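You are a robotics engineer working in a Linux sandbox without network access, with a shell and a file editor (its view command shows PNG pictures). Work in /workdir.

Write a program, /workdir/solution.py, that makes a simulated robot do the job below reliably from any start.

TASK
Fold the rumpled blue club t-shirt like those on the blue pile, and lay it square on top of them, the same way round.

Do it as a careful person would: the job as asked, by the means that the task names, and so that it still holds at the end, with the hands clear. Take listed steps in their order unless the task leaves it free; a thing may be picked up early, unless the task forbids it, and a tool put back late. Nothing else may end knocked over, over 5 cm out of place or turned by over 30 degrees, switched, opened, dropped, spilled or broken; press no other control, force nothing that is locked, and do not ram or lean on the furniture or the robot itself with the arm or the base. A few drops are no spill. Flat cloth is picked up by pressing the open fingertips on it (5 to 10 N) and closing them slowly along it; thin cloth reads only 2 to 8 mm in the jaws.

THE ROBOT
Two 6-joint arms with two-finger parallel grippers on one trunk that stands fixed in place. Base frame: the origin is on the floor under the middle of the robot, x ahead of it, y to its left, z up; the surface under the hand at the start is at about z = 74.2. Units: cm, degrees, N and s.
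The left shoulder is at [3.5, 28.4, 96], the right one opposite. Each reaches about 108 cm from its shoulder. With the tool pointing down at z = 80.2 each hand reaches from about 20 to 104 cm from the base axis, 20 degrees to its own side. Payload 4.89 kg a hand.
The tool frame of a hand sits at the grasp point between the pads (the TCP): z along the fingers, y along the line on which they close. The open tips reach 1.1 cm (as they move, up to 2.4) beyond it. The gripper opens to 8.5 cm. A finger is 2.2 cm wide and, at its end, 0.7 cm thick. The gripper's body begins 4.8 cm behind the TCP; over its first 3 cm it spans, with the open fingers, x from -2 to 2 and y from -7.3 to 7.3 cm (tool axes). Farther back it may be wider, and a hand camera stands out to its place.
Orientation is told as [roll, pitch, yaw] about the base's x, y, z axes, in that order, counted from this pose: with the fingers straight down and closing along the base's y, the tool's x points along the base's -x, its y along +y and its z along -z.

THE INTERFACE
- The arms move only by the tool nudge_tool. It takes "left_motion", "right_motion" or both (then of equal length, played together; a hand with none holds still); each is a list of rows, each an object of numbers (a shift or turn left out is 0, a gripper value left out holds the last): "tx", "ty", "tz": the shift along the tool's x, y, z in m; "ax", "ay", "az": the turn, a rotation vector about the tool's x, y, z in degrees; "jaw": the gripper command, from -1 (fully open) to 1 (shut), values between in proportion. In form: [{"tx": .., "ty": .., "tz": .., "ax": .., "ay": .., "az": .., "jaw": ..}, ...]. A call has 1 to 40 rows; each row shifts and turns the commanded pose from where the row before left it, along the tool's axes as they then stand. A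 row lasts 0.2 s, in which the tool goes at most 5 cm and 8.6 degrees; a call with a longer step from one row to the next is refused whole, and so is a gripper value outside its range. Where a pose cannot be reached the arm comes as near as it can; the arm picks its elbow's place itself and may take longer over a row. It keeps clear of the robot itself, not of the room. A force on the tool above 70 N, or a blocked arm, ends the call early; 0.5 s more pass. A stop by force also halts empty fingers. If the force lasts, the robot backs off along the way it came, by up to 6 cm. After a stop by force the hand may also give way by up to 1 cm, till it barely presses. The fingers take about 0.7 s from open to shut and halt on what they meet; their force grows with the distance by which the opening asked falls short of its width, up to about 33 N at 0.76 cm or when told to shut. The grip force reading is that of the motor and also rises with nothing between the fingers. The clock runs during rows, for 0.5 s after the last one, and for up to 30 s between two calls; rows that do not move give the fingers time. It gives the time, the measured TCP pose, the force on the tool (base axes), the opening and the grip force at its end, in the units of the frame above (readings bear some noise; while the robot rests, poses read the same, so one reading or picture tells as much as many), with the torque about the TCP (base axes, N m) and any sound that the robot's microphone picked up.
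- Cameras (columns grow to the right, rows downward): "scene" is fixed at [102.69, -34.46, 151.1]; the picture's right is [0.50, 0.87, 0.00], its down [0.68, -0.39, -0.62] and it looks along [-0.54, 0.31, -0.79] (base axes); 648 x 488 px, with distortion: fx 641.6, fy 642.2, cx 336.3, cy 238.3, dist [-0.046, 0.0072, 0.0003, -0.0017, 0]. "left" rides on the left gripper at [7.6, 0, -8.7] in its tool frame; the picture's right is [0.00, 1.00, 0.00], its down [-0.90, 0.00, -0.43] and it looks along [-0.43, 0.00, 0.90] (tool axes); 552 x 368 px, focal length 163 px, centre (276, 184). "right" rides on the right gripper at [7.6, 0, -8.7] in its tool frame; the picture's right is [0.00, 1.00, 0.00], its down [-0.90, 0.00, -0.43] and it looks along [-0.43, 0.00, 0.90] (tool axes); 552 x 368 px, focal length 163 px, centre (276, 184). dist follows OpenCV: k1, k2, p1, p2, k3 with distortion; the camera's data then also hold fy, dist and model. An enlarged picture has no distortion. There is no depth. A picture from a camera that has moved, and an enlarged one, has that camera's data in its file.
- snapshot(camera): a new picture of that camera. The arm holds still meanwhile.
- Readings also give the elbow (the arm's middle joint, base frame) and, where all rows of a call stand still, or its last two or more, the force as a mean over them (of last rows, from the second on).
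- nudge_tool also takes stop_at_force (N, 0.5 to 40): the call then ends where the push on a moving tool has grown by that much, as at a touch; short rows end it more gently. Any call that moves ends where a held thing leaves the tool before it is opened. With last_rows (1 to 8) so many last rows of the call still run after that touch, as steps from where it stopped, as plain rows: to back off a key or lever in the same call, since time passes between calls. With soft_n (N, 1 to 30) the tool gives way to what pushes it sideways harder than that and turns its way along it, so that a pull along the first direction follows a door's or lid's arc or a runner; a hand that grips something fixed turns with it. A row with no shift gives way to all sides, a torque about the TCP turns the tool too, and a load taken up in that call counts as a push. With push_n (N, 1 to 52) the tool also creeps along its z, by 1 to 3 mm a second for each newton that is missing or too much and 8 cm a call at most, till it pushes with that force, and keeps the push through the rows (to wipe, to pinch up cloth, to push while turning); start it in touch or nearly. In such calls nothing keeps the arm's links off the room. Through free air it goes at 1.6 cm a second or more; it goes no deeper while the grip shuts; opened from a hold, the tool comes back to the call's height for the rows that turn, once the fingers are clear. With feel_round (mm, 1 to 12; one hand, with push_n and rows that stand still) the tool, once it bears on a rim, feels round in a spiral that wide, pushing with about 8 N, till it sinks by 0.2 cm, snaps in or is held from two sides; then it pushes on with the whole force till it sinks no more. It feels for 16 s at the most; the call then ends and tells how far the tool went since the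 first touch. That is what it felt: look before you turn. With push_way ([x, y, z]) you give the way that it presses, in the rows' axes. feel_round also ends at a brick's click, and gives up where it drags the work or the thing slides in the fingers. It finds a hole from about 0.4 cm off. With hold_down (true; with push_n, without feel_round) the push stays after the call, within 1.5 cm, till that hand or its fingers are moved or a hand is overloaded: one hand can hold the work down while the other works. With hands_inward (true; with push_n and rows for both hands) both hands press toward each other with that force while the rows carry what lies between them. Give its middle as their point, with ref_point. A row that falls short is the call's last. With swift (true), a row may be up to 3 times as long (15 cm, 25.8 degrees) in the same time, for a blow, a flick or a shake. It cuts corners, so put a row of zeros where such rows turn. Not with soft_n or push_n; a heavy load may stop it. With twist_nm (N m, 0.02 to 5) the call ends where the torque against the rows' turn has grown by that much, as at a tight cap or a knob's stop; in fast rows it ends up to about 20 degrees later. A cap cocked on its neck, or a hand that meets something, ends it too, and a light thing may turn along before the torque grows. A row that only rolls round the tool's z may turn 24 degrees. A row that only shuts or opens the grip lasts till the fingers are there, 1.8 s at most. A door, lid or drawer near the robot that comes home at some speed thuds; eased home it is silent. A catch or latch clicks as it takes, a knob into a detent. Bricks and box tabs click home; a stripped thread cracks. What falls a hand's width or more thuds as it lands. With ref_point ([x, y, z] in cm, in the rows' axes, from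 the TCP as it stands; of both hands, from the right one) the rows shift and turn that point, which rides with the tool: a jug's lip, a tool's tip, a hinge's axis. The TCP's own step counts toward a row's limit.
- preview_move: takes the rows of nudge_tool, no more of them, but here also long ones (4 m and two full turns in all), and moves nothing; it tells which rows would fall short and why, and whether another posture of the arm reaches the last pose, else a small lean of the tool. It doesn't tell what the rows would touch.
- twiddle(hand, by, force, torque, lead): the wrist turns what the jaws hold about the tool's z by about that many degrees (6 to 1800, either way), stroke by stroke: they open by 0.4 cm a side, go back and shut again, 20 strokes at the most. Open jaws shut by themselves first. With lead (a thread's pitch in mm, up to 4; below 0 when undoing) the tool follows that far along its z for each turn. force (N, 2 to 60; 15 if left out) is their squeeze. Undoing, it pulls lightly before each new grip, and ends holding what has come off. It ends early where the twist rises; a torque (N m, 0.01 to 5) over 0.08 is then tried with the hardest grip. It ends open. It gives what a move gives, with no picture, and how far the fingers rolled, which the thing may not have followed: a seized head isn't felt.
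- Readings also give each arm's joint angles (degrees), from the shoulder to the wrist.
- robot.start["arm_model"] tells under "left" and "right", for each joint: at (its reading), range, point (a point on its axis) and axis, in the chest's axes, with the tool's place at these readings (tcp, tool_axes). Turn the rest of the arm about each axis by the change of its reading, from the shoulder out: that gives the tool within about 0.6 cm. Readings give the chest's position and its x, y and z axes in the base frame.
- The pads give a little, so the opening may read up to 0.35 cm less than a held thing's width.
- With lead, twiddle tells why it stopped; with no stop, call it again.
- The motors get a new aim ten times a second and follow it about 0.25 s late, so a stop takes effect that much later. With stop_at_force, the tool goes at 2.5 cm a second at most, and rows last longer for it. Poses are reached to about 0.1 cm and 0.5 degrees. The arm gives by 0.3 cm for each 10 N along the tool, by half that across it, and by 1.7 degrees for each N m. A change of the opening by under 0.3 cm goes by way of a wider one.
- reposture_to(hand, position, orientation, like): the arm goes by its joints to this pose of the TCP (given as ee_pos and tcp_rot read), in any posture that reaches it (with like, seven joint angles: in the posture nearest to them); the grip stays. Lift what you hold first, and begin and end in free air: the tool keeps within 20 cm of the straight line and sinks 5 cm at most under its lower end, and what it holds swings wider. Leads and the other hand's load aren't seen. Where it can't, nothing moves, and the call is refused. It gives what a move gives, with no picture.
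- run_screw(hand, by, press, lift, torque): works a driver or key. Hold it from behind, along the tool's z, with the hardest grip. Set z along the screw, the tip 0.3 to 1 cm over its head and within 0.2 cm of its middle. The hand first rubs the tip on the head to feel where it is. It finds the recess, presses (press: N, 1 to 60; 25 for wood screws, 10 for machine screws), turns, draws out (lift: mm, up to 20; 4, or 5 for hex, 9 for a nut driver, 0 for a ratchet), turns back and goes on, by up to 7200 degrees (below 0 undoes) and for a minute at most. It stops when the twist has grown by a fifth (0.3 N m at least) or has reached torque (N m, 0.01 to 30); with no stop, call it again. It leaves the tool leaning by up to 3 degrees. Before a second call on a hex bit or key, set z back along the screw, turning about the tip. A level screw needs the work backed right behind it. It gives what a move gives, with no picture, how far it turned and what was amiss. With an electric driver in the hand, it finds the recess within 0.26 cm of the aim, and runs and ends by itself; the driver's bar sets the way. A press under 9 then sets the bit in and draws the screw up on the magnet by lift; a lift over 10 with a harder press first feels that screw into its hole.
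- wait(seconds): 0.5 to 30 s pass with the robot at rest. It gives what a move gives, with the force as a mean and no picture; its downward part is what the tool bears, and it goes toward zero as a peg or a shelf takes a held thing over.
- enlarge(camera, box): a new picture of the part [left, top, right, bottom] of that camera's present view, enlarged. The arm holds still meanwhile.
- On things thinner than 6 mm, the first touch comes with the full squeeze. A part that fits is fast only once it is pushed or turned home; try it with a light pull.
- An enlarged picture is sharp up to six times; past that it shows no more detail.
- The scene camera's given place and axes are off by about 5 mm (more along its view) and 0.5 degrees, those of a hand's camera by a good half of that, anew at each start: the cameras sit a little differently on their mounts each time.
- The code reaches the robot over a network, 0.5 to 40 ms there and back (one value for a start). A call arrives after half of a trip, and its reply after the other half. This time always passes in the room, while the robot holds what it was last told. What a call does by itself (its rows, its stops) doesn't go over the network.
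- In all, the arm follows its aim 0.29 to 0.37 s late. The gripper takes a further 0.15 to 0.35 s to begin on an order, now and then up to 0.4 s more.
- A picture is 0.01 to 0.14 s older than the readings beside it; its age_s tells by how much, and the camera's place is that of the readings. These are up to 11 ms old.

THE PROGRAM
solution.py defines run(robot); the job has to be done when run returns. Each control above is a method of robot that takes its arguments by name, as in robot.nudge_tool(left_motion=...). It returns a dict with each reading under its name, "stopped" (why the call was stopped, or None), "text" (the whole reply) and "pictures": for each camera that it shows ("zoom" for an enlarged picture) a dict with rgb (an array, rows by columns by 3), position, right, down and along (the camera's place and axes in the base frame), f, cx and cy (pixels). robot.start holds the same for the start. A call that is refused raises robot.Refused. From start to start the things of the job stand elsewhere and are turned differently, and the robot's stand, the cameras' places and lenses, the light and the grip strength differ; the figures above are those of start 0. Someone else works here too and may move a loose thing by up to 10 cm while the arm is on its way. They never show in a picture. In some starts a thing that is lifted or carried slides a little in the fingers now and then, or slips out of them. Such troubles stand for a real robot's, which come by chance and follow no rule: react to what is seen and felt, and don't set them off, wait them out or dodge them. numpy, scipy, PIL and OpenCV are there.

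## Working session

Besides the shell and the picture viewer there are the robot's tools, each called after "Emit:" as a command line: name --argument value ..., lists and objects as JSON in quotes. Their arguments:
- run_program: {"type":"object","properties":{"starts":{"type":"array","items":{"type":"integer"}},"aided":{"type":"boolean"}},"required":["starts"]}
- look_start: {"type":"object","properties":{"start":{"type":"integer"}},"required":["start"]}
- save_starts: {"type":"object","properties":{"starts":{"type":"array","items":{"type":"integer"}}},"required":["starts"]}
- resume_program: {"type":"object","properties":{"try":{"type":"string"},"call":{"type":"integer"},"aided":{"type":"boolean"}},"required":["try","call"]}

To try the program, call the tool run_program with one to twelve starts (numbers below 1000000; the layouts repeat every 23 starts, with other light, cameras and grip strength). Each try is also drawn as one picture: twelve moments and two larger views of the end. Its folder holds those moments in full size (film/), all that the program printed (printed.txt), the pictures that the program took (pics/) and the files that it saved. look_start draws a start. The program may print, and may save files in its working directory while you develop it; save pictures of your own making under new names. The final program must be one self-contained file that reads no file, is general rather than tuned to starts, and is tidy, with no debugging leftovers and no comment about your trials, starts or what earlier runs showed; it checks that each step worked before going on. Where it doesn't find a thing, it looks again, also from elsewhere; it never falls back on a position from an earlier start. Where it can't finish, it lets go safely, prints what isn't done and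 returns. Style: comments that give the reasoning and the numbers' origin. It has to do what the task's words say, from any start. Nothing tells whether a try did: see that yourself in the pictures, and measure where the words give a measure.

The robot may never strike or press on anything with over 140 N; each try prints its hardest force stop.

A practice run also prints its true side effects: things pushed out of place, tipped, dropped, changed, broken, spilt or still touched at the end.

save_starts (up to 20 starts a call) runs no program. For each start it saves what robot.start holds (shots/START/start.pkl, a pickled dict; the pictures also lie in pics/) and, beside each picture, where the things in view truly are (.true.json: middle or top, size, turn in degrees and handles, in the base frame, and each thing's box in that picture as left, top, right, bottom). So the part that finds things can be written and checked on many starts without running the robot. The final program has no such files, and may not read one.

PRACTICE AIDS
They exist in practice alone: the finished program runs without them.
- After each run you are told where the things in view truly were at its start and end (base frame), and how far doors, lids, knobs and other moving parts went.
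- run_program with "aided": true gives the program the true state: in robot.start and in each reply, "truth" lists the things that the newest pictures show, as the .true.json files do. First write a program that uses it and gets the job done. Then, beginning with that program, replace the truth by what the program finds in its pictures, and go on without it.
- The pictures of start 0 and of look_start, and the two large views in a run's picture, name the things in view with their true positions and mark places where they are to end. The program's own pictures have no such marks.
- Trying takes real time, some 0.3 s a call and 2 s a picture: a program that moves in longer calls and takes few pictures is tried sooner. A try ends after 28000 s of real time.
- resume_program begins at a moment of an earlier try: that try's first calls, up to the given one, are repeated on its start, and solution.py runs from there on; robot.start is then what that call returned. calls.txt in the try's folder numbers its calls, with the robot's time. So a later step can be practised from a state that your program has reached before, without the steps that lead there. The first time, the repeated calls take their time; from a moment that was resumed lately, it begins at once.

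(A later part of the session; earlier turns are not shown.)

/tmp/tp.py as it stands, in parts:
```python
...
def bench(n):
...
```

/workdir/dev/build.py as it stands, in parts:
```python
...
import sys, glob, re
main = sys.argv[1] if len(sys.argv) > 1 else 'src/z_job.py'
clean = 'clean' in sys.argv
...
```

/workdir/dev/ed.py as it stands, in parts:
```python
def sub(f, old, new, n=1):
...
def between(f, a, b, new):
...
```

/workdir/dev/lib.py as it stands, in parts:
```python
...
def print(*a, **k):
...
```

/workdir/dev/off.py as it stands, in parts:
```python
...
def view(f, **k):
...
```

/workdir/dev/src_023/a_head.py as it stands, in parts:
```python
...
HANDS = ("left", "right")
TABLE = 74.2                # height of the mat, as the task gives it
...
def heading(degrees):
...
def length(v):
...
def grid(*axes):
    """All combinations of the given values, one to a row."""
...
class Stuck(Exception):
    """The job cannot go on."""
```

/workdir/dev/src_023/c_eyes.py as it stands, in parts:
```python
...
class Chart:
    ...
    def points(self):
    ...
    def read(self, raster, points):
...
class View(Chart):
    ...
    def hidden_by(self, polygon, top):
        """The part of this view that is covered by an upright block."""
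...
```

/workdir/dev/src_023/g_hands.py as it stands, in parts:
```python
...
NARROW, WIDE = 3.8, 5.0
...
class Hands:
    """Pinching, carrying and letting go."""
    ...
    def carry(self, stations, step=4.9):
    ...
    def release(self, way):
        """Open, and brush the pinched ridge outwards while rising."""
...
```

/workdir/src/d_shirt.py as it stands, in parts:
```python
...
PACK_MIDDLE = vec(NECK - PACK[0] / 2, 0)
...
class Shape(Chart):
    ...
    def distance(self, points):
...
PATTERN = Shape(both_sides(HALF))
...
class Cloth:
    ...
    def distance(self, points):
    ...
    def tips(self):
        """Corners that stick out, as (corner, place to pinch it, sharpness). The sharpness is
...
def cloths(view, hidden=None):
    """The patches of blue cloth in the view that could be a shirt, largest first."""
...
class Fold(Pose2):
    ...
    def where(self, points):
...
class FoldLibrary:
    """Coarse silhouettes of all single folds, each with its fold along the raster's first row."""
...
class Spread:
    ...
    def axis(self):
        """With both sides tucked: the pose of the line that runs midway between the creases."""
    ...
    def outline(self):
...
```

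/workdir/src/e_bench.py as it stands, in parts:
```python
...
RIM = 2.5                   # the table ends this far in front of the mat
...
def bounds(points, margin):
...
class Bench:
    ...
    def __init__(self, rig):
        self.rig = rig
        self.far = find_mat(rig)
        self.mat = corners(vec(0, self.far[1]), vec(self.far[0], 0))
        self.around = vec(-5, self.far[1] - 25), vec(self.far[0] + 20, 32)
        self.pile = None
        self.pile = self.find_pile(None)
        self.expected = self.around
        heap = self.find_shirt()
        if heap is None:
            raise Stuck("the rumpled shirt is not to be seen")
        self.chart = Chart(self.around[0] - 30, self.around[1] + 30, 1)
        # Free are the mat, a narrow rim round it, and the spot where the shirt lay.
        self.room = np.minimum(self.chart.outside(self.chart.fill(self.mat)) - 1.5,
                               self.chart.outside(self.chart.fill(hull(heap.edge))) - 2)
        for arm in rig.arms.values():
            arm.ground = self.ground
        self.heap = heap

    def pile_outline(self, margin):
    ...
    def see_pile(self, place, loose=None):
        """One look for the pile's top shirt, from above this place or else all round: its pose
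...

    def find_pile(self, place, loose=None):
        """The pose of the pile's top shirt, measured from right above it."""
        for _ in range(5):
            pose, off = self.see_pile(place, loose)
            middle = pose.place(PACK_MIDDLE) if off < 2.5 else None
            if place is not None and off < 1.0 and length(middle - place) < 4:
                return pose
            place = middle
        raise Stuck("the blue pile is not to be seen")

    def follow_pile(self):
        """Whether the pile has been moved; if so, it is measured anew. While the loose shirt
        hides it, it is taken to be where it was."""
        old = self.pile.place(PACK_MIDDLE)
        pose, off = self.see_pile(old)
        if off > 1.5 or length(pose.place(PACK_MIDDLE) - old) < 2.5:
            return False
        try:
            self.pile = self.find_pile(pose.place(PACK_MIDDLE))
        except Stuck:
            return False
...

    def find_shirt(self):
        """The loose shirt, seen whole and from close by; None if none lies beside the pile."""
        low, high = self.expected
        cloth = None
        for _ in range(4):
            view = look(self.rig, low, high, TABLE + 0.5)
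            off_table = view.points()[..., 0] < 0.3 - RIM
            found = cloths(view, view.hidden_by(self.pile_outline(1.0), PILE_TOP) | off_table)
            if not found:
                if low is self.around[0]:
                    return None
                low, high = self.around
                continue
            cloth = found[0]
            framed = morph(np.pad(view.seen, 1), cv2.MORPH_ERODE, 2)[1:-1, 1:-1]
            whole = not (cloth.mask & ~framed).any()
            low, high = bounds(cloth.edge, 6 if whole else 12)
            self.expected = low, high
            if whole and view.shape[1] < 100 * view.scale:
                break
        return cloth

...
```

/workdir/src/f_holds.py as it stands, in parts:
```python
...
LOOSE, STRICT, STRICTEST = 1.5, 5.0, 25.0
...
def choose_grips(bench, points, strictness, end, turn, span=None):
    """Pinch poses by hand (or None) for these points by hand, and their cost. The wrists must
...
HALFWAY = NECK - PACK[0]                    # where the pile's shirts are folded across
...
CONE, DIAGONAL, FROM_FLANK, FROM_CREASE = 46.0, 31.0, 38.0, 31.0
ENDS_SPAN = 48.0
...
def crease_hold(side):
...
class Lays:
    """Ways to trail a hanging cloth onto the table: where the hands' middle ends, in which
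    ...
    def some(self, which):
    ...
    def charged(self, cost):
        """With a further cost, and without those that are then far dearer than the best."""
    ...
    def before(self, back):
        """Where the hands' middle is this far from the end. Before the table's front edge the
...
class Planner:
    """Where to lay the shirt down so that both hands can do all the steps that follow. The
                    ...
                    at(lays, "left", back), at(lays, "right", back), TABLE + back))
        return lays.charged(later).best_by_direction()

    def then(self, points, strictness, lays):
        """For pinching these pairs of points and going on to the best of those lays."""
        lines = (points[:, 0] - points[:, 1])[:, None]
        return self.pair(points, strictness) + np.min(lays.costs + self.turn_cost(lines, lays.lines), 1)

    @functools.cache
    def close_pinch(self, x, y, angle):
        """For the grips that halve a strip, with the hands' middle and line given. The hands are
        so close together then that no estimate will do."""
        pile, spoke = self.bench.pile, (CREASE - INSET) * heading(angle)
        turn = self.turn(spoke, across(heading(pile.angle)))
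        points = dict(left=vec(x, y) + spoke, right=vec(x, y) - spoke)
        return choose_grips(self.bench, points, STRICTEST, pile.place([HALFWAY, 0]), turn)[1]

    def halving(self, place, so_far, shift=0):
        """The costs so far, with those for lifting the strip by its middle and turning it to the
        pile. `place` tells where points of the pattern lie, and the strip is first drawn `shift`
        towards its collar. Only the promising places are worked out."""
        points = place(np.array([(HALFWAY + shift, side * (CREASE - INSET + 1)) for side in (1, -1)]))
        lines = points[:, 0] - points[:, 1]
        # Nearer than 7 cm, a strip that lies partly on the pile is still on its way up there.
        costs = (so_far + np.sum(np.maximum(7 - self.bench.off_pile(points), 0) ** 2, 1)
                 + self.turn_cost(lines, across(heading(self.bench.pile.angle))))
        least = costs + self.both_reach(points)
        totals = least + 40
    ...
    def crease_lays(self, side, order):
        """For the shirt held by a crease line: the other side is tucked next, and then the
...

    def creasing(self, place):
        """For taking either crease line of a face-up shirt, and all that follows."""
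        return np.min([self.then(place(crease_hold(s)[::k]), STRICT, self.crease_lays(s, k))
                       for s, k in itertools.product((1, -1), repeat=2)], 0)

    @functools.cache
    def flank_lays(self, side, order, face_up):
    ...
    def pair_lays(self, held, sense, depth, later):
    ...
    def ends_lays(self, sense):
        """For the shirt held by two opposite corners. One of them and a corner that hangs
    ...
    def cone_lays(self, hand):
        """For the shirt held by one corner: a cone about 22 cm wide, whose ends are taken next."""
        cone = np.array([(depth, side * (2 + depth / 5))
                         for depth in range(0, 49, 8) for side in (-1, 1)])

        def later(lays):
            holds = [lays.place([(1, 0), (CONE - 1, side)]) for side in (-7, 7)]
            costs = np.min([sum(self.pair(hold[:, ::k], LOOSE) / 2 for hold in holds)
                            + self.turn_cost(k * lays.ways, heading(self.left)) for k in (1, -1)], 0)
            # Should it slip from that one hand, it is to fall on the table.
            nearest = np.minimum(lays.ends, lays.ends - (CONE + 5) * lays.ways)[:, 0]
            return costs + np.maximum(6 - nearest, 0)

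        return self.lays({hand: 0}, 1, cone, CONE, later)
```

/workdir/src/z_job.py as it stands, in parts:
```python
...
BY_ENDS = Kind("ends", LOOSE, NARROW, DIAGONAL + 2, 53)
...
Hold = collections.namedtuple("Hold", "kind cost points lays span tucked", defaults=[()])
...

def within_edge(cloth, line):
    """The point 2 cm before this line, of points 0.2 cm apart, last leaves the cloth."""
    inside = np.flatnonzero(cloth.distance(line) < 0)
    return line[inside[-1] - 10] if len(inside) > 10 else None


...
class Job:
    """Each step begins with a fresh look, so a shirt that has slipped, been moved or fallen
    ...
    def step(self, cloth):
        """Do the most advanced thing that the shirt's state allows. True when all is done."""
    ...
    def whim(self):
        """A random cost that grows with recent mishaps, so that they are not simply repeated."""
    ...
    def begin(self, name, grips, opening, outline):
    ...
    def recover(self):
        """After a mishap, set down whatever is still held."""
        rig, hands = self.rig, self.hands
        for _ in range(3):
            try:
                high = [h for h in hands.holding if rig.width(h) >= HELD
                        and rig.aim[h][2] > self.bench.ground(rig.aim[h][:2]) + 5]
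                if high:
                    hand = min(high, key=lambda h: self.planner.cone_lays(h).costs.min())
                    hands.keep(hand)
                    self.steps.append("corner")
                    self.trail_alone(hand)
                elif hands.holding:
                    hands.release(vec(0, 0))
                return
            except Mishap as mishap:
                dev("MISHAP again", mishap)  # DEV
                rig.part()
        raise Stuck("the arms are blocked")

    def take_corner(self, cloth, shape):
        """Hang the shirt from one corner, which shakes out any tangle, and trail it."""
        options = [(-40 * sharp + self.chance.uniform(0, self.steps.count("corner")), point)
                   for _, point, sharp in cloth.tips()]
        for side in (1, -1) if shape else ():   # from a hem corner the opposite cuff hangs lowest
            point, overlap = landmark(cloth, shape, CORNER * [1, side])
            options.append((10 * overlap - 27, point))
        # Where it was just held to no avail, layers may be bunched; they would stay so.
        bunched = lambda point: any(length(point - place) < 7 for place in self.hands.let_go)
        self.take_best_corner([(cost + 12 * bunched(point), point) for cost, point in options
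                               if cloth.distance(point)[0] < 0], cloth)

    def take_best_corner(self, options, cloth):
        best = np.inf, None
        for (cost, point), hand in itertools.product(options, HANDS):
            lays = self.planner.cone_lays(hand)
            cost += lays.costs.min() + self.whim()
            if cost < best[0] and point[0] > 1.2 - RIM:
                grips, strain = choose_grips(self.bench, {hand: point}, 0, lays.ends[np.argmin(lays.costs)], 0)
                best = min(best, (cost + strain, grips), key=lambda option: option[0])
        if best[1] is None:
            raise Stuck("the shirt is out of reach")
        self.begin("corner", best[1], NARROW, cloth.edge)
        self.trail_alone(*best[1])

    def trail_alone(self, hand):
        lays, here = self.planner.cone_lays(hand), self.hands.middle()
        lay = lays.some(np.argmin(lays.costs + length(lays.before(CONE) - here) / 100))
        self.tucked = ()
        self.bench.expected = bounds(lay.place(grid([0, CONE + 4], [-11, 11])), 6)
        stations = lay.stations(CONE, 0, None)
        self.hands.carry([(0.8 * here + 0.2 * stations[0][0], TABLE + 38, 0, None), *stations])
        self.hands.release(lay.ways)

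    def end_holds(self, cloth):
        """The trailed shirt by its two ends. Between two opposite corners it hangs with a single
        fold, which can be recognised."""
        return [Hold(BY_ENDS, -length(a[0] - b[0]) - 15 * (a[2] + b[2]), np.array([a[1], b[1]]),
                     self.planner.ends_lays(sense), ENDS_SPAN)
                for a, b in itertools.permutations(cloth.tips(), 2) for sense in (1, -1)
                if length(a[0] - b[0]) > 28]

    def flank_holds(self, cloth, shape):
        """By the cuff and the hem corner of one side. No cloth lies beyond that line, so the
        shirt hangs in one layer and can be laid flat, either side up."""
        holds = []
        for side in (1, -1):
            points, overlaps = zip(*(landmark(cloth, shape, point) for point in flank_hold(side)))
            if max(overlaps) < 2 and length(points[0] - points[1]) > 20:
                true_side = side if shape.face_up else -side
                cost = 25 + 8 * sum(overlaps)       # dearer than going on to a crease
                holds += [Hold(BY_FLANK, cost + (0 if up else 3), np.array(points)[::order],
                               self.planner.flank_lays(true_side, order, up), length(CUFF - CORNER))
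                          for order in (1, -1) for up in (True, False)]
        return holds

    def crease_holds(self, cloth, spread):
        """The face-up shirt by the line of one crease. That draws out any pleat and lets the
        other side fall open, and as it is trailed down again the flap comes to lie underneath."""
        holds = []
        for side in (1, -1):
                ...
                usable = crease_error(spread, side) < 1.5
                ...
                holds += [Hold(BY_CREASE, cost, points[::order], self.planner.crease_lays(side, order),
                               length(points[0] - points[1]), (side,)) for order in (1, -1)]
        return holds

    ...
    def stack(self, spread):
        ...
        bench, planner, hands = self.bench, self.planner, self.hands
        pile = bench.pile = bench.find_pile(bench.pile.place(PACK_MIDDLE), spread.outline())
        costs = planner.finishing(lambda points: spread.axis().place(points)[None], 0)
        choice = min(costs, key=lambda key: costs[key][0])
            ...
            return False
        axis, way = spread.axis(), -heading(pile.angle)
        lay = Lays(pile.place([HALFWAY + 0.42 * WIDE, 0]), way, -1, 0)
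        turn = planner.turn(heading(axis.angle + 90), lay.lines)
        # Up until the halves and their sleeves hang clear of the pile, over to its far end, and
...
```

View /workdir/dev/m.png

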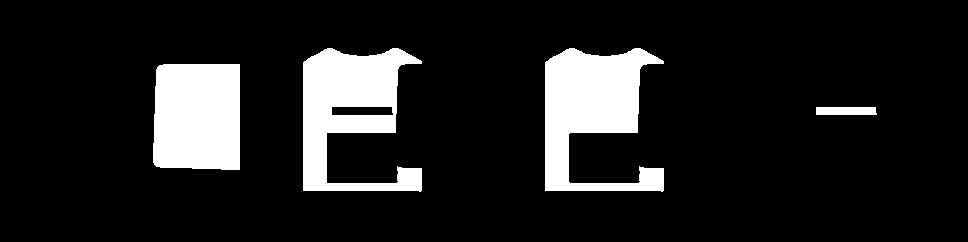

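```bash
cd /workdir && cat > /tmp/e3.py <<'EOF'
import sys; sys.path.insert(0,'/workdir/dev')
from ed import *
sub('e_bench.py','''        self.pile = None
        self.pile = self.find_pile(None)
''','''        self.pile = None
        if not self.find_pile(None):
            raise Stuck("the blue pile is not to be seen")
''')
between('e_bench.py','    def find_pile(self, place, loose=None):','    def find_shirt(self):','''    def find_pile(self, place, loose=None):
        """Measure the pose of the pile's top shirt from right above it. False if that fails."""
        for _ in range(5):
            pose, off = self.see_pile(place, loose)
            middle = pose.place(PACK_MIDDLE) if off < 2.5 else None
            if place is not None and off < 1.0 and length(middle - place) < 4:
                self.pile = pose
                return True
            place = middle
        return False

    def follow_pile(self):
        """Whether the pile has been moved; if so, it is measured anew. While the loose shirt
        hides it, it is taken to be where it was."""
        old = self.pile.place(PACK_MIDDLE)
        pose, off = self.see_pile(old)
        moved = off < 1.5 and length(pose.place(PACK_MIDDLE) - old) > 2.5
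        return moved and self.find_pile(pose.place(PACK_MIDDLE))

''')
sub('z_job.py','''        pile = bench.pile = bench.find_pile(bench.pile.place(PACK_MIDDLE), spread.outline())
''','''        if not bench.find_pile(bench.pile.place(PACK_MIDDLE), spread.outline()):
            return False
''')
sub('z_job.py','''        axis, way = spread.axis(), -heading(pile.angle)
        lay = Lays(pile.place([HALFWAY + 0.42 * WIDE, 0]), way, -1, 0)
''','''        axis, way = spread.axis(), -heading(bench.pile.angle)
        lay = Lays(bench.pile.place([HALFWAY + 0.42 * WIDE, 0]), way, -1, 0)
''')
sub('f_holds.py','''    def creasing(self, place):
        """For taking either crease line of a face-up shirt, and all that follows."""
        return np.min([self.then(place(crease_hold(s)[::k]), STRICT, self.crease_lays(s, k))
                       for s, k in itertools.product((1, -1), repeat=2)], 0)
''','''    @functools.cache
    def orders(self):
        """The orders of the hands that lead on well. Where one arm barely reaches the mat, the
        strip can be halved with square jaws only if its collar points one way."""
        costs = {k: min(self.crease_lays(s, k).costs.min() for s in (1, -1)) for k in (1, -1)}
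        return [k for k in costs if costs[k] < min(costs.values()) + 10]

    def creasing(self, place):
        """For taking either crease line of a face-up shirt, and all that follows."""
        return np.min([self.then(place(crease_hold(s)[::k]), STRICT, self.crease_lays(s, k))
                       for s in (1, -1) for k in self.orders()], 0)
''')
sub('f_holds.py','''                           for s, k in itertools.product((1, -1), repeat=2)], 0)

        return self.pair_lays(held, sense if face_up''','''                           for s in (1, -1) for k in self.orders()], 0)

        return self.pair_lays(held, sense if face_up''')
sub('f_holds.py','''        return self.lays({hand: 0}, 1, cone, CONE, later)
''','''        return self.lays({hand: 0}, 1, cone, CONE, later)

    def corner_lays(self, hand, end):
        """The same for a corner of the collar's half (`end` 1), of the hem's (-1) or an unknown
        one (0). Only in this step can the shirt be turned end for end."""
        lays = self.cone_lays(hand)
        order = end * np.sign(lays.ways @ heading(self.left))
        return lays.charged(lambda _: 15 * ~np.isin(order, [0, *self.orders()]))
''')
sub('z_job.py','''                          for order in (1, -1) for up in (True, False)]''','''                          for order in self.planner.orders() for up in (True, False)]''')
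sub('z_job.py','''                               length(points[0] - points[1]), (side,)) for order in (1, -1)]''','''                               length(points[0] - points[1]), (side,))
                          for order in self.planner.orders()]''')
between('z_job.py','        self.take_best_corner([(cost + 12','    def end_holds(self, cloth):','''        self.take_best_corner([(cost + 12 * bunched(point), point) for cost, point in options
                               if cloth.distance(point)[0] < 0], cloth, shape)

    def take_best_corner(self, options, cloth, shape=None):
        best = np.inf, None, None
        for (cost, point), hand in itertools.product(options, HANDS):
            lays = self.planner.corner_lays(hand, which_end(shape, point) if shape else 0)
            cost += lays.costs.min() + self.whim()
            if cost < best[0] and point[0] > 1.2 - RIM:
                grips, strain = choose_grips(self.bench, {hand: point}, 0, lays.ends[np.argmin(lays.costs)], 0)
                best = min(best, (cost + strain, grips, lays), key=lambda option: option[0])
        _, grips, lays = best
        if grips is None:
            raise Stuck("the shirt is out of reach")
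        self.begin("corner", grips, NARROW, cloth.edge)
        self.trail_alone(lays)

    def trail_alone(self, lays):
        here = self.hands.middle()
        lay = lays.some(np.argmin(lays.costs + length(lays.before(CONE) - here) / 100))
        self.tucked = ()
        self.bench.expected = bounds(lay.place(grid([0, CONE + 4], [-11, 11])), 6)
        stations = lay.stations(CONE, 0, None)
        self.hands.carry([(0.8 * here + 0.2 * stations[0][0], TABLE + 38, 0, None), *stations])
        self.hands.release(lay.ways)

''')
sub('z_job.py','''                    self.trail_alone(hand)
''','''                    self.trail_alone(self.planner.cone_lays(hand))
''')
sub('z_job.py','''def within_edge(cloth, line):''','''def which_end(shape, place):
    """1 if the fitted shape's edge nearest to this place is in the collar's half, else -1."""
    return 1 if PATTERN.edge[np.argmin(length(shape.where(PATTERN.edge) - place)), 0] > 0 else -1


def within_edge(cloth, line):''')
EOF
python3 /tmp/e3.py; python3 dev/build.py; (python3 dev/fake.py 2 4 6 22 25 27 9 15 0 71 > /tmp/f1.txt 2>&1 &) ; python3 dev/fake.py 29 45 48 50 52 68 17 8 1 73 > /tmp/f2.txt 2>&1; sleep 20; cat /tmp/f1.txt /tmp/f2.txt
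```

```text
2061 lines
2 235s cpu13 gap2 corner ends corner ends flank crease tuck draw stack ['DRAW', 'STACK [-1.  3.] [-0.8 -3. ] True']
4 284s cpu11 gap2 corner ends corner ends corner ends flank crease tuck draw stack ['DRAW', 'STACK [-1.  3.] [-0.8 -3. ] True']
6 231s cpu16 gap2 corner ends corner ends flank crease tuck draw stack ['DRAW', 'STACK [-1.  3.] [-0.8 -3. ] True']
22 284s cpu12 gap2 corner ends corner ends corner ends flank crease tuck draw stack ['DRAW', 'STACK [-1.  3.] [-0.8 -2.8] True']
25 234s cpu14 gap2 corner ends corner ends flank crease tuck draw stack ['DRAW', 'STACK [-1.  3.] [-0.8 -3. ] True']
The shirt is not folded and stacked: the shirt would not lie as it should
27 2066s cpu60 gap2 corner ends corner ends corner ends corner ends corner ends corner ends corner ends corner ends corner ends corner ends corner ends corner ends corner ends corner ends corner ends corner ends corner ends corner ends corner ends corner ends corner ends corner ends corner ends corner ends corner ends corner ends corner ends corner ends corner ends corner ends corner ends corner ends corner ends corner ends corner ends corner ends corner ends corner ends corner ends corner ends corner ends corner ends []
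9 221s cpu26 gap2 corner ends flank crease tuck crease tuck draw stack ['DRAW', 'STACK [-1.   3.4] [-0.8 -2.2] True']
15 193s cpu24 gap1 corner ends flank flank crease tuck stack ['STACK [-1.   3.8] [-0.6 -3.4] True']
0 160s cpu22 gap2 corner ends flank crease tuck stack ['STACK [-1.   2.8] [-0.8 -3. ] True']
71 235s cpu12 gap2 corner ends corner ends flank crease tuck draw stack ['DRAW', 'STACK [-1.  3.] [-0.8 -3. ] True']
29 233s cpu16 gap2 corner ends corner ends flank crease tuck draw stack ['DRAW', 'STACK [-0.8  3.2] [-0.6 -2.2] True']
45 396s cpu15 gap2 corner ends corner ends flank flank flank flank corner ends flank crease tuck draw stack ['DRAW', 'STACK [-1.2  4.2] [-0.8 -2.4] True']
48 1155s cpu34 gap2 corner ends corner ends corner ends corner ends corner ends corner ends corner ends corner ends corner ends corner ends corner ends corner ends corner ends corner ends corner ends corner ends corner ends corner ends corner ends corner ends flank flank crease tuck draw stack ['DRAW', 'STACK [-1.   2.8] [-0.8 -3.2] True']
50 505s cpu18 gap2 corner ends corner ends corner ends flank flank flank flank corner ends flank flank flank crease tuck draw stack ['DRAW', 'STACK [-1.   3.6] [-0.8 -2. ] True']
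52 230s cpu16 gap1 corner ends corner ends flank crease tuck draw stack ['DRAW', 'STACK [-0.8  3. ] [-0.8 -3. ] True']
68 280s cpu12 gap2 corner ends corner ends corner ends flank crease tuck draw stack ['DRAW', 'STACK [-1.  3.] [-1.  -2.8] True']
17 179s cpu23 gap2 corner ends flank crease tuck draw stack ['DRAW', 'STACK [-0.8  2.2] [-0.6 -3.4] True']
8 157s cpu19 gap2 corner ends flank crease tuck stack ['STACK [-0.8  3.2] [-0.8 -2.4] True']
1 157s cpu21 gap2 corner ends flank crease tuck stack ['STACK [-0.8  3.2] [-0.8 -2.4] True']
73 756s cpu24 gap2 corner ends corner ends corner ends corner ends corner ends corner ends corner ends corner ends corner ends corner ends corner ends flank flank flank flank crease tuck draw stack ['DRAW', 'STACK [-1.2  3.8] [-0.8 -2. ] True']
```

```bash
cd /workdir && grep -E "option|STEP|fold" runs/fake_start27/log.txt | cut -c1-200 | sed -n 1,40p; python3 -c "
import cv2,numpy as np,glob
fs=sorted(glob.glob('runs/fake_start27/s*.png'))[1:13]
ims=[cv2.imread(f) for f in fs]
ims=[cv2.resize(i,(330,240)) for i in ims]
cv2.imwrite('dev/m.png',np.vstack([np.hstack(ims[k:k+4]) for k in (0,4,8)]))"
```

```text
STEP corner right [30.5, 8.7, 74.2, -15.0, 0.0, -0.0]
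  option ends [[6.6, -3.0], [4.5, -46.4]] own -60.7 lay 5.9 [9.0, -28.5] -160.0 turn 22.7 estimate 0.5 strain 1.5
STEP ends left [6.5, -3.4, 74.4, -92.7, -0.5, -10.0] right [4.5, -46.4, 74.2, -92.7, -0.0, -0.0]
STATE 9 A954 P0 fold 0.06+0.0 up0
  option flank [[33.6, -12.9], [1.7, -5.9]] own 25.0 lay 40.1 [24.0, -21.0] 10.0 turn 112.4 estimate 15.0 strain inf
  option flank [[33.6, -12.9], [1.7, -5.9]] own 25.0 lay 46.6 [19.5, -24.0] 0.0 turn 102.4 estimate 15.0 strain inf
  option flank [[33.6, -12.9], [1.7, -5.9]] own 28.0 lay 72.3 [9.0, -28.5] -150.0 turn 132.4 estimate 15.0 strain inf
  option flank [[33.6, -12.9], [1.7, -5.9]] own 28.0 lay 79.1 [6.0, -28.5] -160.0 turn 122.4 estimate 15.0 strain inf
STEP corner right [1.7, -5.9, 74.2, -60.0, 0.0, -0.0]
  option ends [[18.0, -6.7], [8.4, -50.9]] own -63.4 lay 5.9 [9.0, -28.5] -160.0 turn 32.2 estimate 2.9 strain 14.9
  option ends [[18.0, -6.7], [8.4, -50.9]] own -63.4 lay 7.7 [4.5, -27.0] -170.0 turn 22.2 estimate 2.9 strain 14.9
  option ends [[18.0, -6.7], [8.4, -50.9]] own -63.4 lay 10.1 [28.5, -25.5] 0.0 turn 12.2 estimate 2.9 strain 5.2
  option ends [[18.0, -6.7], [8.4, -50.9]] own -63.4 lay 10.0 [33.0, -24.0] 10.0 turn 22.2 estimate 2.9 strain 12.3
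STEP ends left [18.0, -7.4, 74.8, 92.8, 1.7, -35.0] right [8.4, -50.9, 74.2, -102.2, -0.0, -0.0]
STATE 13 A967 P0 fold 0.05+0.0 up0
  option flank [[-0.6, -32.1], [26.6, -48.8]] own 25.0 lay 40.1 [24.0, -21.0] 10.0 turn -48.3 estimate 15.0 strain inf
  option flank [[-0.6, -32.1], [26.6, -48.8]] own 25.0 lay 44.0 [30.0, -18.0] 20.0 turn -38.3 estimate 15.0 strain inf
  option flank [[-0.6, -32.1], [26.6, -48.8]] own 28.0 lay 72.3 [9.0, -28.5] -150.0 turn -28.3 estimate 15.0 strain inf
  option flank [[-0.6, -32.1], [26.6, -48.8]] own 28.0 lay 79.1 [6.0, -28.5] -160.0 turn -38.3 estimate 15.0 strain inf
STEP corner right [26.6, -48.8, 74.2, -60.0, 0.0, -0.0]
  option ends [[18.0, -6.7], [8.4, -50.9]] own -63.2 lay 5.9 [9.0, -28.5] -160.0 turn 32.2 estimate 2.9 strain 14.9
  option ends [[18.0, -6.7], [8.4, -50.9]] own -63.2 lay 7.7 [4.5, -27.0] -170.0 turn 22.2 estimate 2.9 strain 14.9
  option ends [[18.0, -6.7], [8.4, -50.9]] own -63.2 lay 10.1 [28.5, -25.5] 0.0 turn 12.2 estimate 2.9 strain 5.2
  option ends [[18.0, -6.7], [8.4, -50.9]] own -63.2 lay 10.0 [33.0, -24.0] 10.0 turn 22.2 estimate 2.9 strain 12.3
STEP ends left [18.0, -7.4, 74.8, 92.8, 1.7, -35.0] right [8.4, -50.9, 74.2, -102.2, -0.0, -0.0]
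STATE 17 A967 P0 fold 0.05+0.0 up0
  option flank [[-0.6, -32.1], [26.6, -48.8]] own 25.0 lay 40.1 [24.0, -21.0] 10.0 turn -48.3 estimate 15.0 strain inf
  option flank [[-0.6, -32.1], [26.6, -48.8]] own 25.0 lay 44.0 [30.0, -18.0] 20.0 turn -38.3 estimate 15.0 strain inf
  option flank [[-0.6, -32.1], [26.6, -48.8]] own 28.0 lay 72.3 [9.0, -28.5] -150.0 turn -28.3 estimate 15.0 strain inf
  option flank [[-0.6, -32.1], [26.6, -48.8]] own 28.0 lay 79.1 [6.0, -28.5] -160.0 turn -38.3 estimate 15.0 strain inf
STEP corner right [26.6, -48.8, 74.2, -60.0, 0.0, -0.0]
  option ends [[17.9, -6.9], [8.4, -50.9]] own -62.3 lay 5.9 [9.0, -28.5] -160.0 turn 32.1 estimate 2.9 strain 14.9
  option ends [[17.9, -6.9], [8.4, -50.9]] own -62.3 lay 7.7 [4.5, -27.0] -170.0 turn 22.1 estimate 2.9 strain 14.9
  option ends [[17.9, -6.9], [8.4, -50.9]] own -62.3 lay 10.1 [28.5, -25.5] 0.0 turn 12.1 estimate 2.9 strain 5.2
  option ends [[17.9, -6.9], [8.4, -50.9]] own -62.3 lay 10.0 [33.0, -24.0] 10.0 turn 22.1 estimate 2.9 strain 12.3
STEP ends left [17.9, -7.6, 74.8, 92.9, 1.8, -35.0] right [8.4, -50.9, 74.2, -102.1, -0.0, -0.0]
STATE 21 A967 P0 fold 0.05+0.0 up0
  option flank [[-0.4, -32.0], [26.6, -48.8]] own 25.0 lay 40.1 [24.0, -21.0] 10.0 turn -48.2 estimate 15.0 strain inf
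  option flank [[-0.4, -32.0], [26.6, -48.8]] own 25.0 lay 44.0 [30.0, -18.0] 20.0 turn -38.2 estimate 15.0 strain inf
  option flank [[-0.4, -32.0], [26.6, -48.8]] own 28.0 lay 72.3 [9.0, -28.5] -150.0 turn -28.2 estimate 15.0 strain inf
```

View /workdir/dev/m.png

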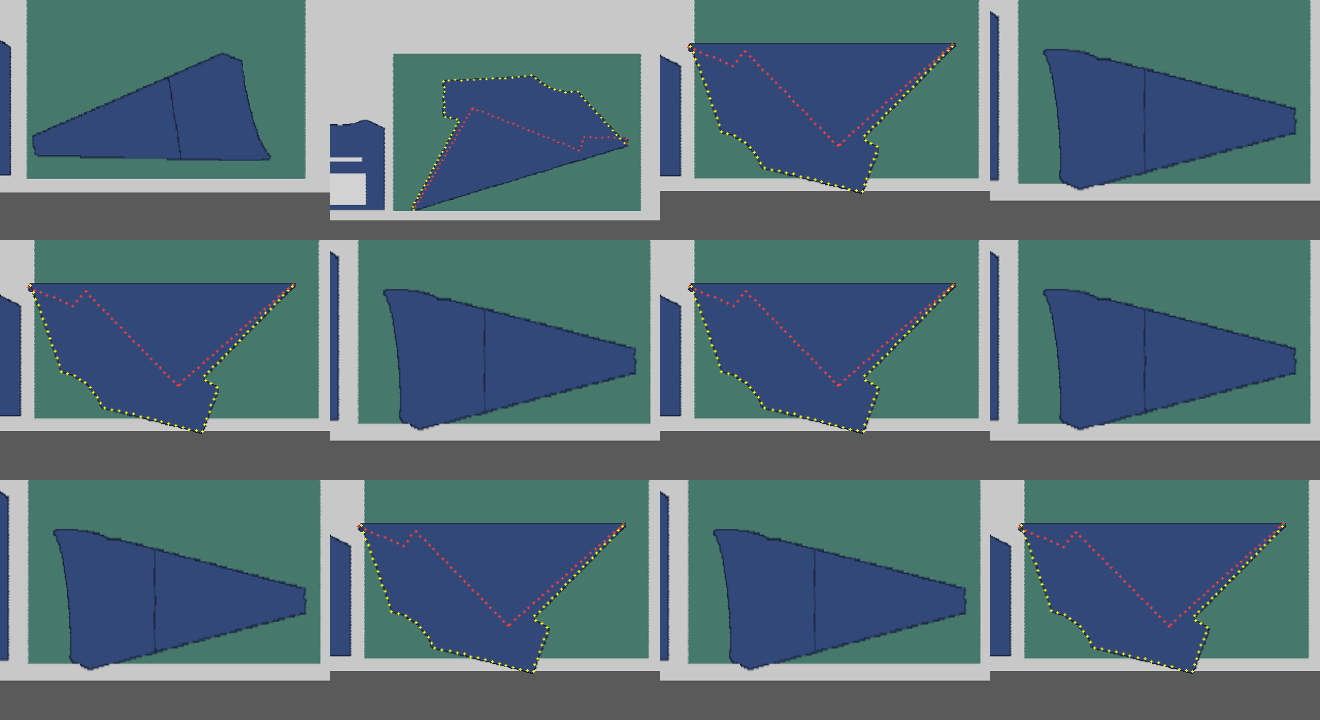

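```bash
cd /workdir && cat > dev/after_ends.py <<'EOF'
import sys,glob,re,collections
C=collections.defaultdict(collections.Counter)
for run in sys.argv[1:]:
  for d in sorted(glob.glob(f'runs/{run}_start*'),key=lambda d:int(d.split('start')[1])):
    s=int(d.split('start')[1]); cls='B' if s%23 in (2,4,6,22) else 'A' if s%23 in (0,7,10,11,13,16,18) else 'C'
    L=[l for l in open(d+'/log.txt').read().split('\n') if l.startswith(('STEP','STATE','MISHAP','  option'))]
    for i,l in enumerate(L):
        if l.startswith('STEP ends'):
            j=next((j for j in range(i+1,len(L)) if L[j].startswith(('STEP','MISHAP'))),None)
            if j is None or L[j].startswith('MISHAP'): continue
            st=[m for m in L[i+1:j] if m.startswith('STATE')][-1]; m=re.search(r'fold ([\d.]+)\+([\d.]+)',st)
            off=float(m[1])+float(m[2]) if m else 9; nopt=sum(m.startswith('  option') for m in L[i+1:j]); nxt=L[j].split()[1]
            key=('fold<.8' if off<.8 else 'fold<1.55' if off<1.55 else 'none',nxt,'opts' if nopt else 'noopt'); C[cls][key]+=1
            if cls=='B' and off<1.55 and nxt=='corner': print(run,s,st,nopt)
for c in 'ABC':
    print(c); [print('  ',k,v) for k,v in sorted(C[c].items())]
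EOF
python3 dev/after_ends.py 021 022 023
```

```text
021 211 STATE 19 A882 P0 fold 0.99+0.0 up0 0
022 232 STATE 17 A774 P0 fold 0.96+0.0 up1 8
023 259 STATE 13 A982 P39 fold 0.42+0.2 up1 14
023 278 STATE 47 A1187 P0 fold 0.90+0.0 up0 D1.08 x3.8 p6.2 b10  8
023 280 STATE 9 A766 P0 fold 1.17+0.0 up0 8
A
   ('fold<.8', 'flank', 'opts') 3
   ('fold<1.55', 'corner', 'noopt') 1
   ('fold<1.55', 'flank', 'opts') 11
   ('none', 'corner', 'noopt') 2
B
   ('fold<.8', 'corner', 'opts') 1
   ('fold<.8', 'flank', 'opts') 20
   ('fold<1.55', 'corner', 'noopt') 1
   ('fold<1.55', 'corner', 'opts') 3
   ('fold<1.55', 'flank', 'opts') 16
   ('none', 'corner', 'noopt') 13
C
   ('fold<.8', 'flank', 'opts') 16
   ('fold<1.55', 'flank', 'opts') 18
   ('none', 'corner', 'noopt') 8
```

```bash
cd /workdir && cat > dev/t_order.py <<'EOF'
import sys; sys.path.insert(0,'/workdir/dev')
from t_plan import *
lib=S.FoldLibrary(); PL={}
class Go(Exception): pass
for run in sys.argv[1:]:
  for d in sorted(glob.glob(f'runs/{run}_start*'),key=lambda d:int(d.split('start')[1])):
    s=int(d.split('start')[1])
    if s%23 not in (2,4,6,22): continue
    if s%23 not in PL: PL[s%23]=S.Planner(bench(s%23))
    P=PL[s%23]; L=[l for l in open(d+'/log.txt').read().split('\n') if l.startswith(('STEP','STATE','MISHAP'))]
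    for i,l in enumerate(L):
        if l.startswith('STEP ends') and L[i+1].startswith('STATE'):
            n=int(L[i+1].split()[1]); v=view(f'{d}/v{n:02d}.pkl'); b=P.bench
            c=S.cloths(v,v.hidden_by(b.pile_outline(1.0),S.PILE_TOP)|(v.points()[...,0]<.3-S.RIM))[0]
            j=S.Job.__new__(S.Job); j.bench=b; j.planner=P; j.rig=b.rig; j.hands=S.Hands(b.rig); j.library=lib; j.steps=['corner','ends']; j.tucked=(); j.chance=np.random.default_rng(0)
            out=[]
            def begin(name,grips,o,ol): out.append(name); raise Go
            j.begin=begin; seen=[]
            tc=j.take_corner
            def take(cloth,shape): seen.append(shape); tc(cloth,shape)
            j.take_corner=take
            try: j.step(c)
            except Go: pass
            old=next(m for m in L[i+1:] if m.startswith('STEP')).split()[1]
            sh=seen[0] if seen else None
            info=''
            if sh is not None:
                left=c.edge[np.argmax(c.edge[:,1])]; info=f'left end {S.which_end(sh,left)}'
            print(run,s,n,old,'->',out,info,flush=True)
EOF
time python3 dev/t_order.py 021 022 023
```

```text
021 209 9 flank -> ['flank'] 
021 209 15 flank -> ['corner'] left end -1
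021 211 9 flank -> ['corner'] left end -1
021 211 19 corner -> ['corner'] left end 1
021 211 23 flank -> ['flank'] 
021 213 9 corner -> ['corner'] 
021 213 13 flank -> ['flank'] 
021 213 19 flank -> ['corner'] left end -1
022 229 9 flank -> ['flank'] 
022 229 32 flank -> ['flank'] 
022 232 9 flank -> ['corner'] left end -1
022 232 17 corner -> ['corner'] left end -1
022 232 21 flank -> ['corner'] left end -1
022 232 35 flank -> ['flank'] 
023 255 9 flank -> ['corner'] left end -1
023 255 25 flank -> ['flank'] 
023 257 9 flank -> ['corner'] left end -1
023 257 19 corner -> ['corner'] 
023 257 23 flank -> ['flank'] 
023 257 41 flank -> ['corner'] left end -1
023 259 9 corner -> ['corner'] 
023 259 13 corner -> ['corner'] left end 1
023 259 17 flank -> ['flank'] 
023 275 9 flank -> ['corner'] left end -1
023 275 15 flank -> ['corner'] left end -1
023 275 80 flank -> ['corner'] left end -1
023 278 9 flank -> ['corner'] left end -1
023 278 19 corner -> ['corner'] 
023 278 23 corner -> ['corner'] 
023 278 27 flank -> ['flank'] 
023 278 33 flank -> ['corner'] left end -1
023 278 47 corner -> ['corner'] left end 1
023 278 63 flank -> ['flank'] 
023 280 9 corner -> ['corner'] left end 1
023 280 13 corner -> ['corner'] 
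023 280 17 flank -> ['flank'] 
023 280 29 flank -> ['corner'] left end 1
023 280 35 flank -> ['flank'] 
023 280 43 corner -> ['corner'] 
023 280 47 flank -> ['corner'] left end -1
023 280 55 corner -> ['corner'] 
023 280 59 flank -> ['corner'] left end -1
023 282 9 flank -> ['flank'] 
023 298 9 flank -> ['corner'] left end -1
023 298 15 flank -> ['corner'] left end -1
023 298 44 corner -> ['corner'] 
023 298 48 corner -> ['corner'] left end -1
023 298 53 corner -> ['corner'] 
023 298 81 flank -> ['flank'] 
023 298 91 flank -> ['corner'] left end -1
023 298 104 flank -> ['corner'] 
023 298 116 corner -> ['corner'] left end 1
023 298 120 corner -> ['corner'] 
023 298 124 flank -> ['flank'] 
real	0m42.145s
user	0m47.056s
sys	0m0.312s
```

```bash
cd /workdir && cat > /tmp/e4.py <<'EOF'
import sys; sys.path.insert(0,'/workdir/dev')
from ed import *
between('z_job.py','        return [Hold(BY_ENDS, -length','    def flank_holds(','''        # The sense decides which layer ends on top; it is left to chance the more the longer it takes.
        bias = self.chance.uniform(-1, 1) * min(self.steps.count("corner") - 1, 6)
        return [Hold(BY_ENDS, bias * sense - length(a[0] - b[0]) - 15 * (a[2] + b[2]),
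                     np.array([a[1], b[1]]), self.planner.ends_lays(sense), ENDS_SPAN)
                for a, b in itertools.permutations(cloth.tips(), 2) for sense in (1, -1)
                if length(a[0] - b[0]) > 28]

''')
EOF
python3 /tmp/e4.py; python3 dev/build.py; (python3 dev/fake.py 27 4 22 48 > /tmp/f1.txt 2>&1 &) ; python3 dev/fake.py 45 50 73 68 > /tmp/f2.txt 2>&1; sleep 10; cat /tmp/f1.txt /tmp/f2.txt;  grep -E "option|STEP|STATE" runs/fake_start45/log.txt | cut -c1-170 | sed -n 1,60p
```

```text
2063 lines
27 330s cpu13 gap2 corner ends corner ends corner ends corner ends flank crease tuck draw stack ['DRAW', 'STACK [-1.  3.] [-0.8 -3. ] True']
4 284s cpu12 gap2 corner ends corner ends corner ends flank crease tuck draw stack ['DRAW', 'STACK [-1.  3.] [-0.8 -3. ] True']
22 232s cpu11 gap2 corner ends corner ends flank crease tuck draw stack ['DRAW', 'STACK [-1.  3.] [-0.8 -3. ] True']
48 233s cpu14 gap2 corner ends corner ends flank crease tuck draw stack ['DRAW', 'STACK [-1.  3.] [-0.8 -2.8] True']
45 396s cpu15 gap2 corner ends corner ends flank flank flank flank corner ends flank crease tuck draw stack ['DRAW', 'STACK [-1.2  4.2] [-0.8 -2.4] True']
50 505s cpu18 gap2 corner ends corner ends corner ends flank flank flank flank corner ends flank flank flank crease tuck draw stack ['DRAW', 'STACK [-1.   3.6] [-0.8 -2. ] True']
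73 430s cpu16 gap2 corner ends corner ends corner ends corner ends corner ends corner ends flank crease tuck draw stack ['DRAW', 'STACK [-1.  3.] [-0.8 -2.8] True']
68 393s cpu13 gap2 corner ends corner ends flank flank flank flank corner ends flank crease tuck draw stack ['DRAW', 'STACK [-1.4  4.2] [-1.  -2.4] True']
STATE 5 A264 P0
STATE 5 A264 P0
STEP corner right [31.1, 7.0, 74.2, -15.0, 0.0, -0.0]
STATE 7 A457 P0
STATE 7 A457 P0
  option ends [[5.6, -3.2], [20.3, -37.9]] own -54.2 lay 7.8 [4.5, -27.0] -170.0 turn -13.0 estimate 0.4 strain 1.9
  option ends [[5.6, -3.2], [20.3, -37.9]] own -54.2 lay 8.1 [9.0, -28.5] -160.0 turn -3.0 estimate 0.4 strain 1.7
STEP ends left [5.6, -3.6, 74.4, -82.0, 1.4, -9.9] right [20.3, -37.9, 74.2, -67.0, 0.0, -0.0]
STATE 9 A889 P0
STATE 9 A889 P0 fold 0.06+0.0 up1
  option flank [[36.2, -29.0], [16.8, -2.1]] own 25.0 lay 50.3 [6.0, -27.0] -160.0 turn 164.2 estimate 15.0 strain inf
  option flank [[36.2, -29.0], [16.8, -2.1]] own 25.0 lay 52.2 [10.5, -28.5] -150.0 turn 174.2 estimate 15.0 strain inf
  option flank [[27.1, -32.5], [16.1, -2.3]] own 41.0 lay 40.2 [24.0, -21.0] 10.0 turn 170.0 estimate 15.0 strain inf
  option flank [[27.1, -32.5], [16.1, -2.3]] own 41.0 lay 47.0 [19.5, -24.0] 0.0 turn 160.0 estimate 15.0 strain inf
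  option flank [[36.2, -29.0], [16.8, -2.1]] own 28.0 lay 79.6 [24.0, -21.0] 10.0 turn 154.2 estimate 15.0 strain inf
  option flank [[36.2, -29.0], [16.8, -2.1]] own 28.0 lay 84.7 [19.5, -22.5] 0.0 turn 144.2 estimate 15.0 strain inf
  option flank [[27.1, -32.5], [16.1, -2.3]] own 44.0 lay 73.0 [9.0, -28.5] -150.0 turn 190.0 estimate 15.0 strain inf
  option flank [[27.1, -32.5], [16.1, -2.3]] own 44.0 lay 79.4 [6.0, -28.5] -160.0 turn 180.0 estimate 15.0 strain inf
STEP corner right [16.8, -2.1, 74.2, -60.0, 0.0, -0.0]
STATE 11 A559 P0
STATE 11 A559 P0
  option ends [[-0.1, -7.4], [9.5, -50.9]] own -60.9 lay 7.8 [4.5, -27.0] -170.0 turn -2.5 estimate 6.2 strain inf
  option ends [[-0.1, -7.4], [9.5, -50.9]] own -60.9 lay 8.1 [9.0, -28.5] -160.0 turn 7.5 estimate 6.2 strain inf
  option ends [[-0.1, -7.4], [9.5, -50.9]] own -61.0 lay 10.1 [28.5, -27.0] 10.0 turn -2.5 estimate 6.2 strain 18.5
  option ends [[-0.1, -7.4], [9.5, -50.9]] own -61.0 lay 10.2 [28.5, -25.5] 0.0 turn -12.5 estimate 6.2 strain 11.0
  option ends [[16.0, -9.7], [9.5, -50.9]] own -54.3 lay 7.8 [4.5, -27.0] -170.0 turn 18.9 estimate 4.8 strain 16.0
  option ends [[16.0, -9.7], [9.5, -50.9]] own -54.3 lay 8.1 [9.0, -28.5] -160.0 turn 28.9 estimate 4.8 strain 16.0
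STEP ends left [-0.4, -7.9, 74.6, 57.5, -10.8, -16.9] right [9.5, -50.9, 74.2, -77.5, 0.0, -0.0]
STATE 13 A963 P14 D1.35 x6.0 p20.9 b-16 
STATE 13 A963 P14 fold 0.06+0.0 up0
  option flank [[0.3, -31.8], [27.6, -48.4]] own 25.0 lay 40.2 [24.0, -21.0] 10.0 turn -48.7 estimate 15.0 strain inf
  option flank [[0.3, -31.8], [27.6, -48.4]] own 25.0 lay 44.1 [30.0, -18.0] 20.0 turn -38.7 estimate 15.0 strain inf
  option flank [[27.0, -0.6], [9.8, -27.6]] own 33.0 lay 50.3 [6.0, -27.0] -160.0 turn 52.6 estimate 4.8 strain 8.6
  option flank [[27.0, -0.6], [9.8, -27.6]] own 33.0 lay 52.2 [10.5, -28.5] -150.0 turn 62.6 estimate 4.8 strain 7.9
STEP flank left [27.6, -1.0, 74.8, -212.6, 29.5, -18.9] right [9.8, -27.6, 74.2, -122.6, -0.0, -0.0]
STATE 15 A1417 P0 D0.28 x1.5 p0.1 b1 
STATE 15 A1417 P0 fold 0.09+0.0 up0 D0.28 x1.5 p0.1 b1 
  option flank [[1.6, -10.9], [13.0, -42.1]] own 25.0 lay 40.2 [24.0, -21.0] 10.0 turn -10.1 estimate 2.0 strain 8.6
  option flank [[1.6, -10.9], [13.0, -42.1]] own 25.0 lay 44.1 [30.0, -18.0] 20.0 turn -0.1 estimate 2.0 strain 8.7
STEP flank left [1.5, -11.6, 74.7, 80.1, -4.3, -24.6] right [13.0, -42.1, 74.2, -69.9, 0.0, -0.0]
STATE 17 A1110 P105 U0.55 x2.6 p0.9 b-7 
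STATE 17 A1110 P105 fold 0.06+0.0 up1 U0.55 x2.6 p0.9 b-7 
  option flank [[19.5, -3.9], [21.1, -39.8]] own 25.0 lay 40.2 [24.0, -21.0] 10.0 turn 7.6 estimate 2.2 strain 5.6
STEP flank left [19.6, -4.6, 74.8, 92.4, 1.3, -30.0] right [21.1, -39.8, 74.2, -87.6, 0.0, -0.0]
STATE 19 A1111 P106 U1.43 x8.4 p0.7 b0 
STATE 19 A1111 P106 fold 0.07+0.0 up1 U1.43 x8.4 p0.7 b0 
  option crease [[-0.8, -25.2], [15.6, -46.3]] own 0.0 lay 33.8 [6.0, -25.5] -170.0 turn -27.9 estimate 15.0 strain inf
  option crease [[-0.8, -25.2], [15.6, -46.3]] own 0.0 lay 34.2 [1.5, -22.5] 180.0 turn -37.9 estimate 15.0 strain inf
  option flank [[19.6, -3.5], [19.9, -36.1]] own 33.0 lay 40.2 [24.0, -21.0] 10.0 turn 9.5 estimate 2.1 strain 5.6
STEP flank left [19.6, -4.2, 74.8, 90.5, 0.3, -30.0] right [19.9, -36.1, 74.2, -89.5, 0.0, -0.0]
STATE 21 A992 P8 D1.46 x1.7 p-0.4 b1 
STATE 21 A992 P8 fold 1.21+0.0 up0 D1.46 x1.7 p-0.4 b1 
STEP corner right [1.9, -49.1, 74.2, -60.0, 0.0, -0.0]
STATE 23 A565 P0
STATE 23 A565 P0
  option ends [[-0.0, -6.9], [9.5, -50.8]] own -59.9 lay 7.8 [4.5, -27.0] -170.0 turn -2.3 estimate 5.8 strain inf
  option ends [[-0.0, -6.9], [9.5, -50.8]] own -61.9 lay 10.1 [28.5, -27.0] 10.0 turn -2.3 estimate 5.8 strain inf
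  option ends [[-0.0, -6.9], [9.5, -50.8]] own -59.9 lay 8.1 [9.0, -28.5] -160.0 turn 7.7 estimate 5.8 strain inf
  option ends [[-0.0, -6.9], [9.5, -50.8]] own -61.9 lay 10.2 [28.5, -25.5] 0.0 turn -12.3 estimate 5.8 strain 12.9
  option ends [[16.2, -9.5], [9.5, -50.8]] own -53.0 lay 7.8 [4.5, -27.0] -170.0 turn 19.1 estimate 4.5 strain 16.0
```

```bash
cd /workdir && grep -nE '^.{101,}$' src/[a-z]_*.py | grep -v '# DEV' | awk -F: '{l=$0; sub(/^[^:]*:[^:]*:/,"",l); print $1":"$2" ("length(l)") "l}'
```

```text
src/b_arms.py:353 (104)             left, right = (np.vstack([self.aim[h], near[h][self.arms[h].fits(near[h])]]) for h in HANDS)
src/b_arms.py:354 (104)             room = room_between(self.arms["left"].balls(left)[:, None], self.arms["right"].balls(right))
src/c_eyes.py:105 (103)         return self.fill(hull(np.vstack([polygon, self.eye[:2] + (polygon - self.eye[:2]) * stretch])))
src/d_shirt.py:36 (101) PACKED = Shape(both_sides(np.vstack([HALF[:3], (19.8, PACK[1] / 2), (NECK - PACK[0], PACK[1] / 2)])))
src/e_bench.py:83 (103)         return np.maximum(np.maximum(self.chart.read(self.room, points), 1 - self.off_pile(points)), 0)
src/e_bench.py:101 (103)         fits = [fit_pack(cloth, anchor) for cloth in cloths(view, hidden) for anchor in cloth.prints()]
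src/e_bench.py:104 (102)             fits = [(pose, off) for pose, off in fits if abs(wrap(pose.angle - self.pile.angle)) < 45]
src/f_holds.py:64 (101) # Drawn cloth comes this much farther than the hands: half the wide opening, which the pinch gathers.
src/f_holds.py:185 (101)         costs = sum(self.pinch(h, p, left - right, strictness) for h, p in zip(HANDS, (left, right)))
src/f_holds.py:207 (104)                 self.reach(hand, at(lays, hand, 0), TABLE) + self.bench.trespass(at(lays, hand, 0)) ** 2
src/f_holds.py:222 (104)         return self.pair(points, strictness) + np.min(lays.costs + self.turn_cost(lines, lays.lines), 1)
src/f_holds.py:237 (102)         points = place(np.array([(HALFWAY + shift, side * (CREASE - INSET + 1)) for side in (1, -1)]))
src/f_holds.py:263 (103)                 stray = np.minimum(self.bench.trespass(ends), np.maximum(self.bench.off_pile(ends), 0))
src/f_holds.py:309 (104)             return np.min([10 + self.then(place(flank_hold(s)[::k]), LOOSE, self.flank_lays(s, k, True))
src/f_holds.py:343 (101)                             + self.turn_cost(k * lays.ways, heading(self.left)) for k in (1, -1)], 0)
src/z_job.py:113 (101)         if neat and len(self.tucked) == 2 and self.tries("draw", "stack") < 3 and self.stack(spread):
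src/z_job.py:198 (111)                 grips, strain = choose_grips(self.bench, {hand: point}, 0, lays.ends[np.argmin(lays.costs)], 0)
src/z_job.py:218 (103)         # The sense decides which layer ends on top; it is left to chance the more the longer it takes.
src/z_job.py:250 (103)             doubt = np.array([np.inf] if points is None else [spread.misfit(cloth, p) for p in points])
src/z_job.py:252 (101)                 cost = 15 * np.maximum(doubt - 0.4, 0).sum() + 12 * max(self.streak("crease") - 1, 0)
src/z_job.py:253 (103)                 holds += [Hold(BY_CREASE, cost, points[::order], self.planner.crease_lays(side, order),
src/z_job.py:304 (101)         grips, cost = choose_grips(self.bench, dict(zip(HANDS, points)), strictness, end, turn, span)
src/z_job.py:361 (102)                 # Jaws that are askew also gather cloth sideways; close together they pleat the chest.
```

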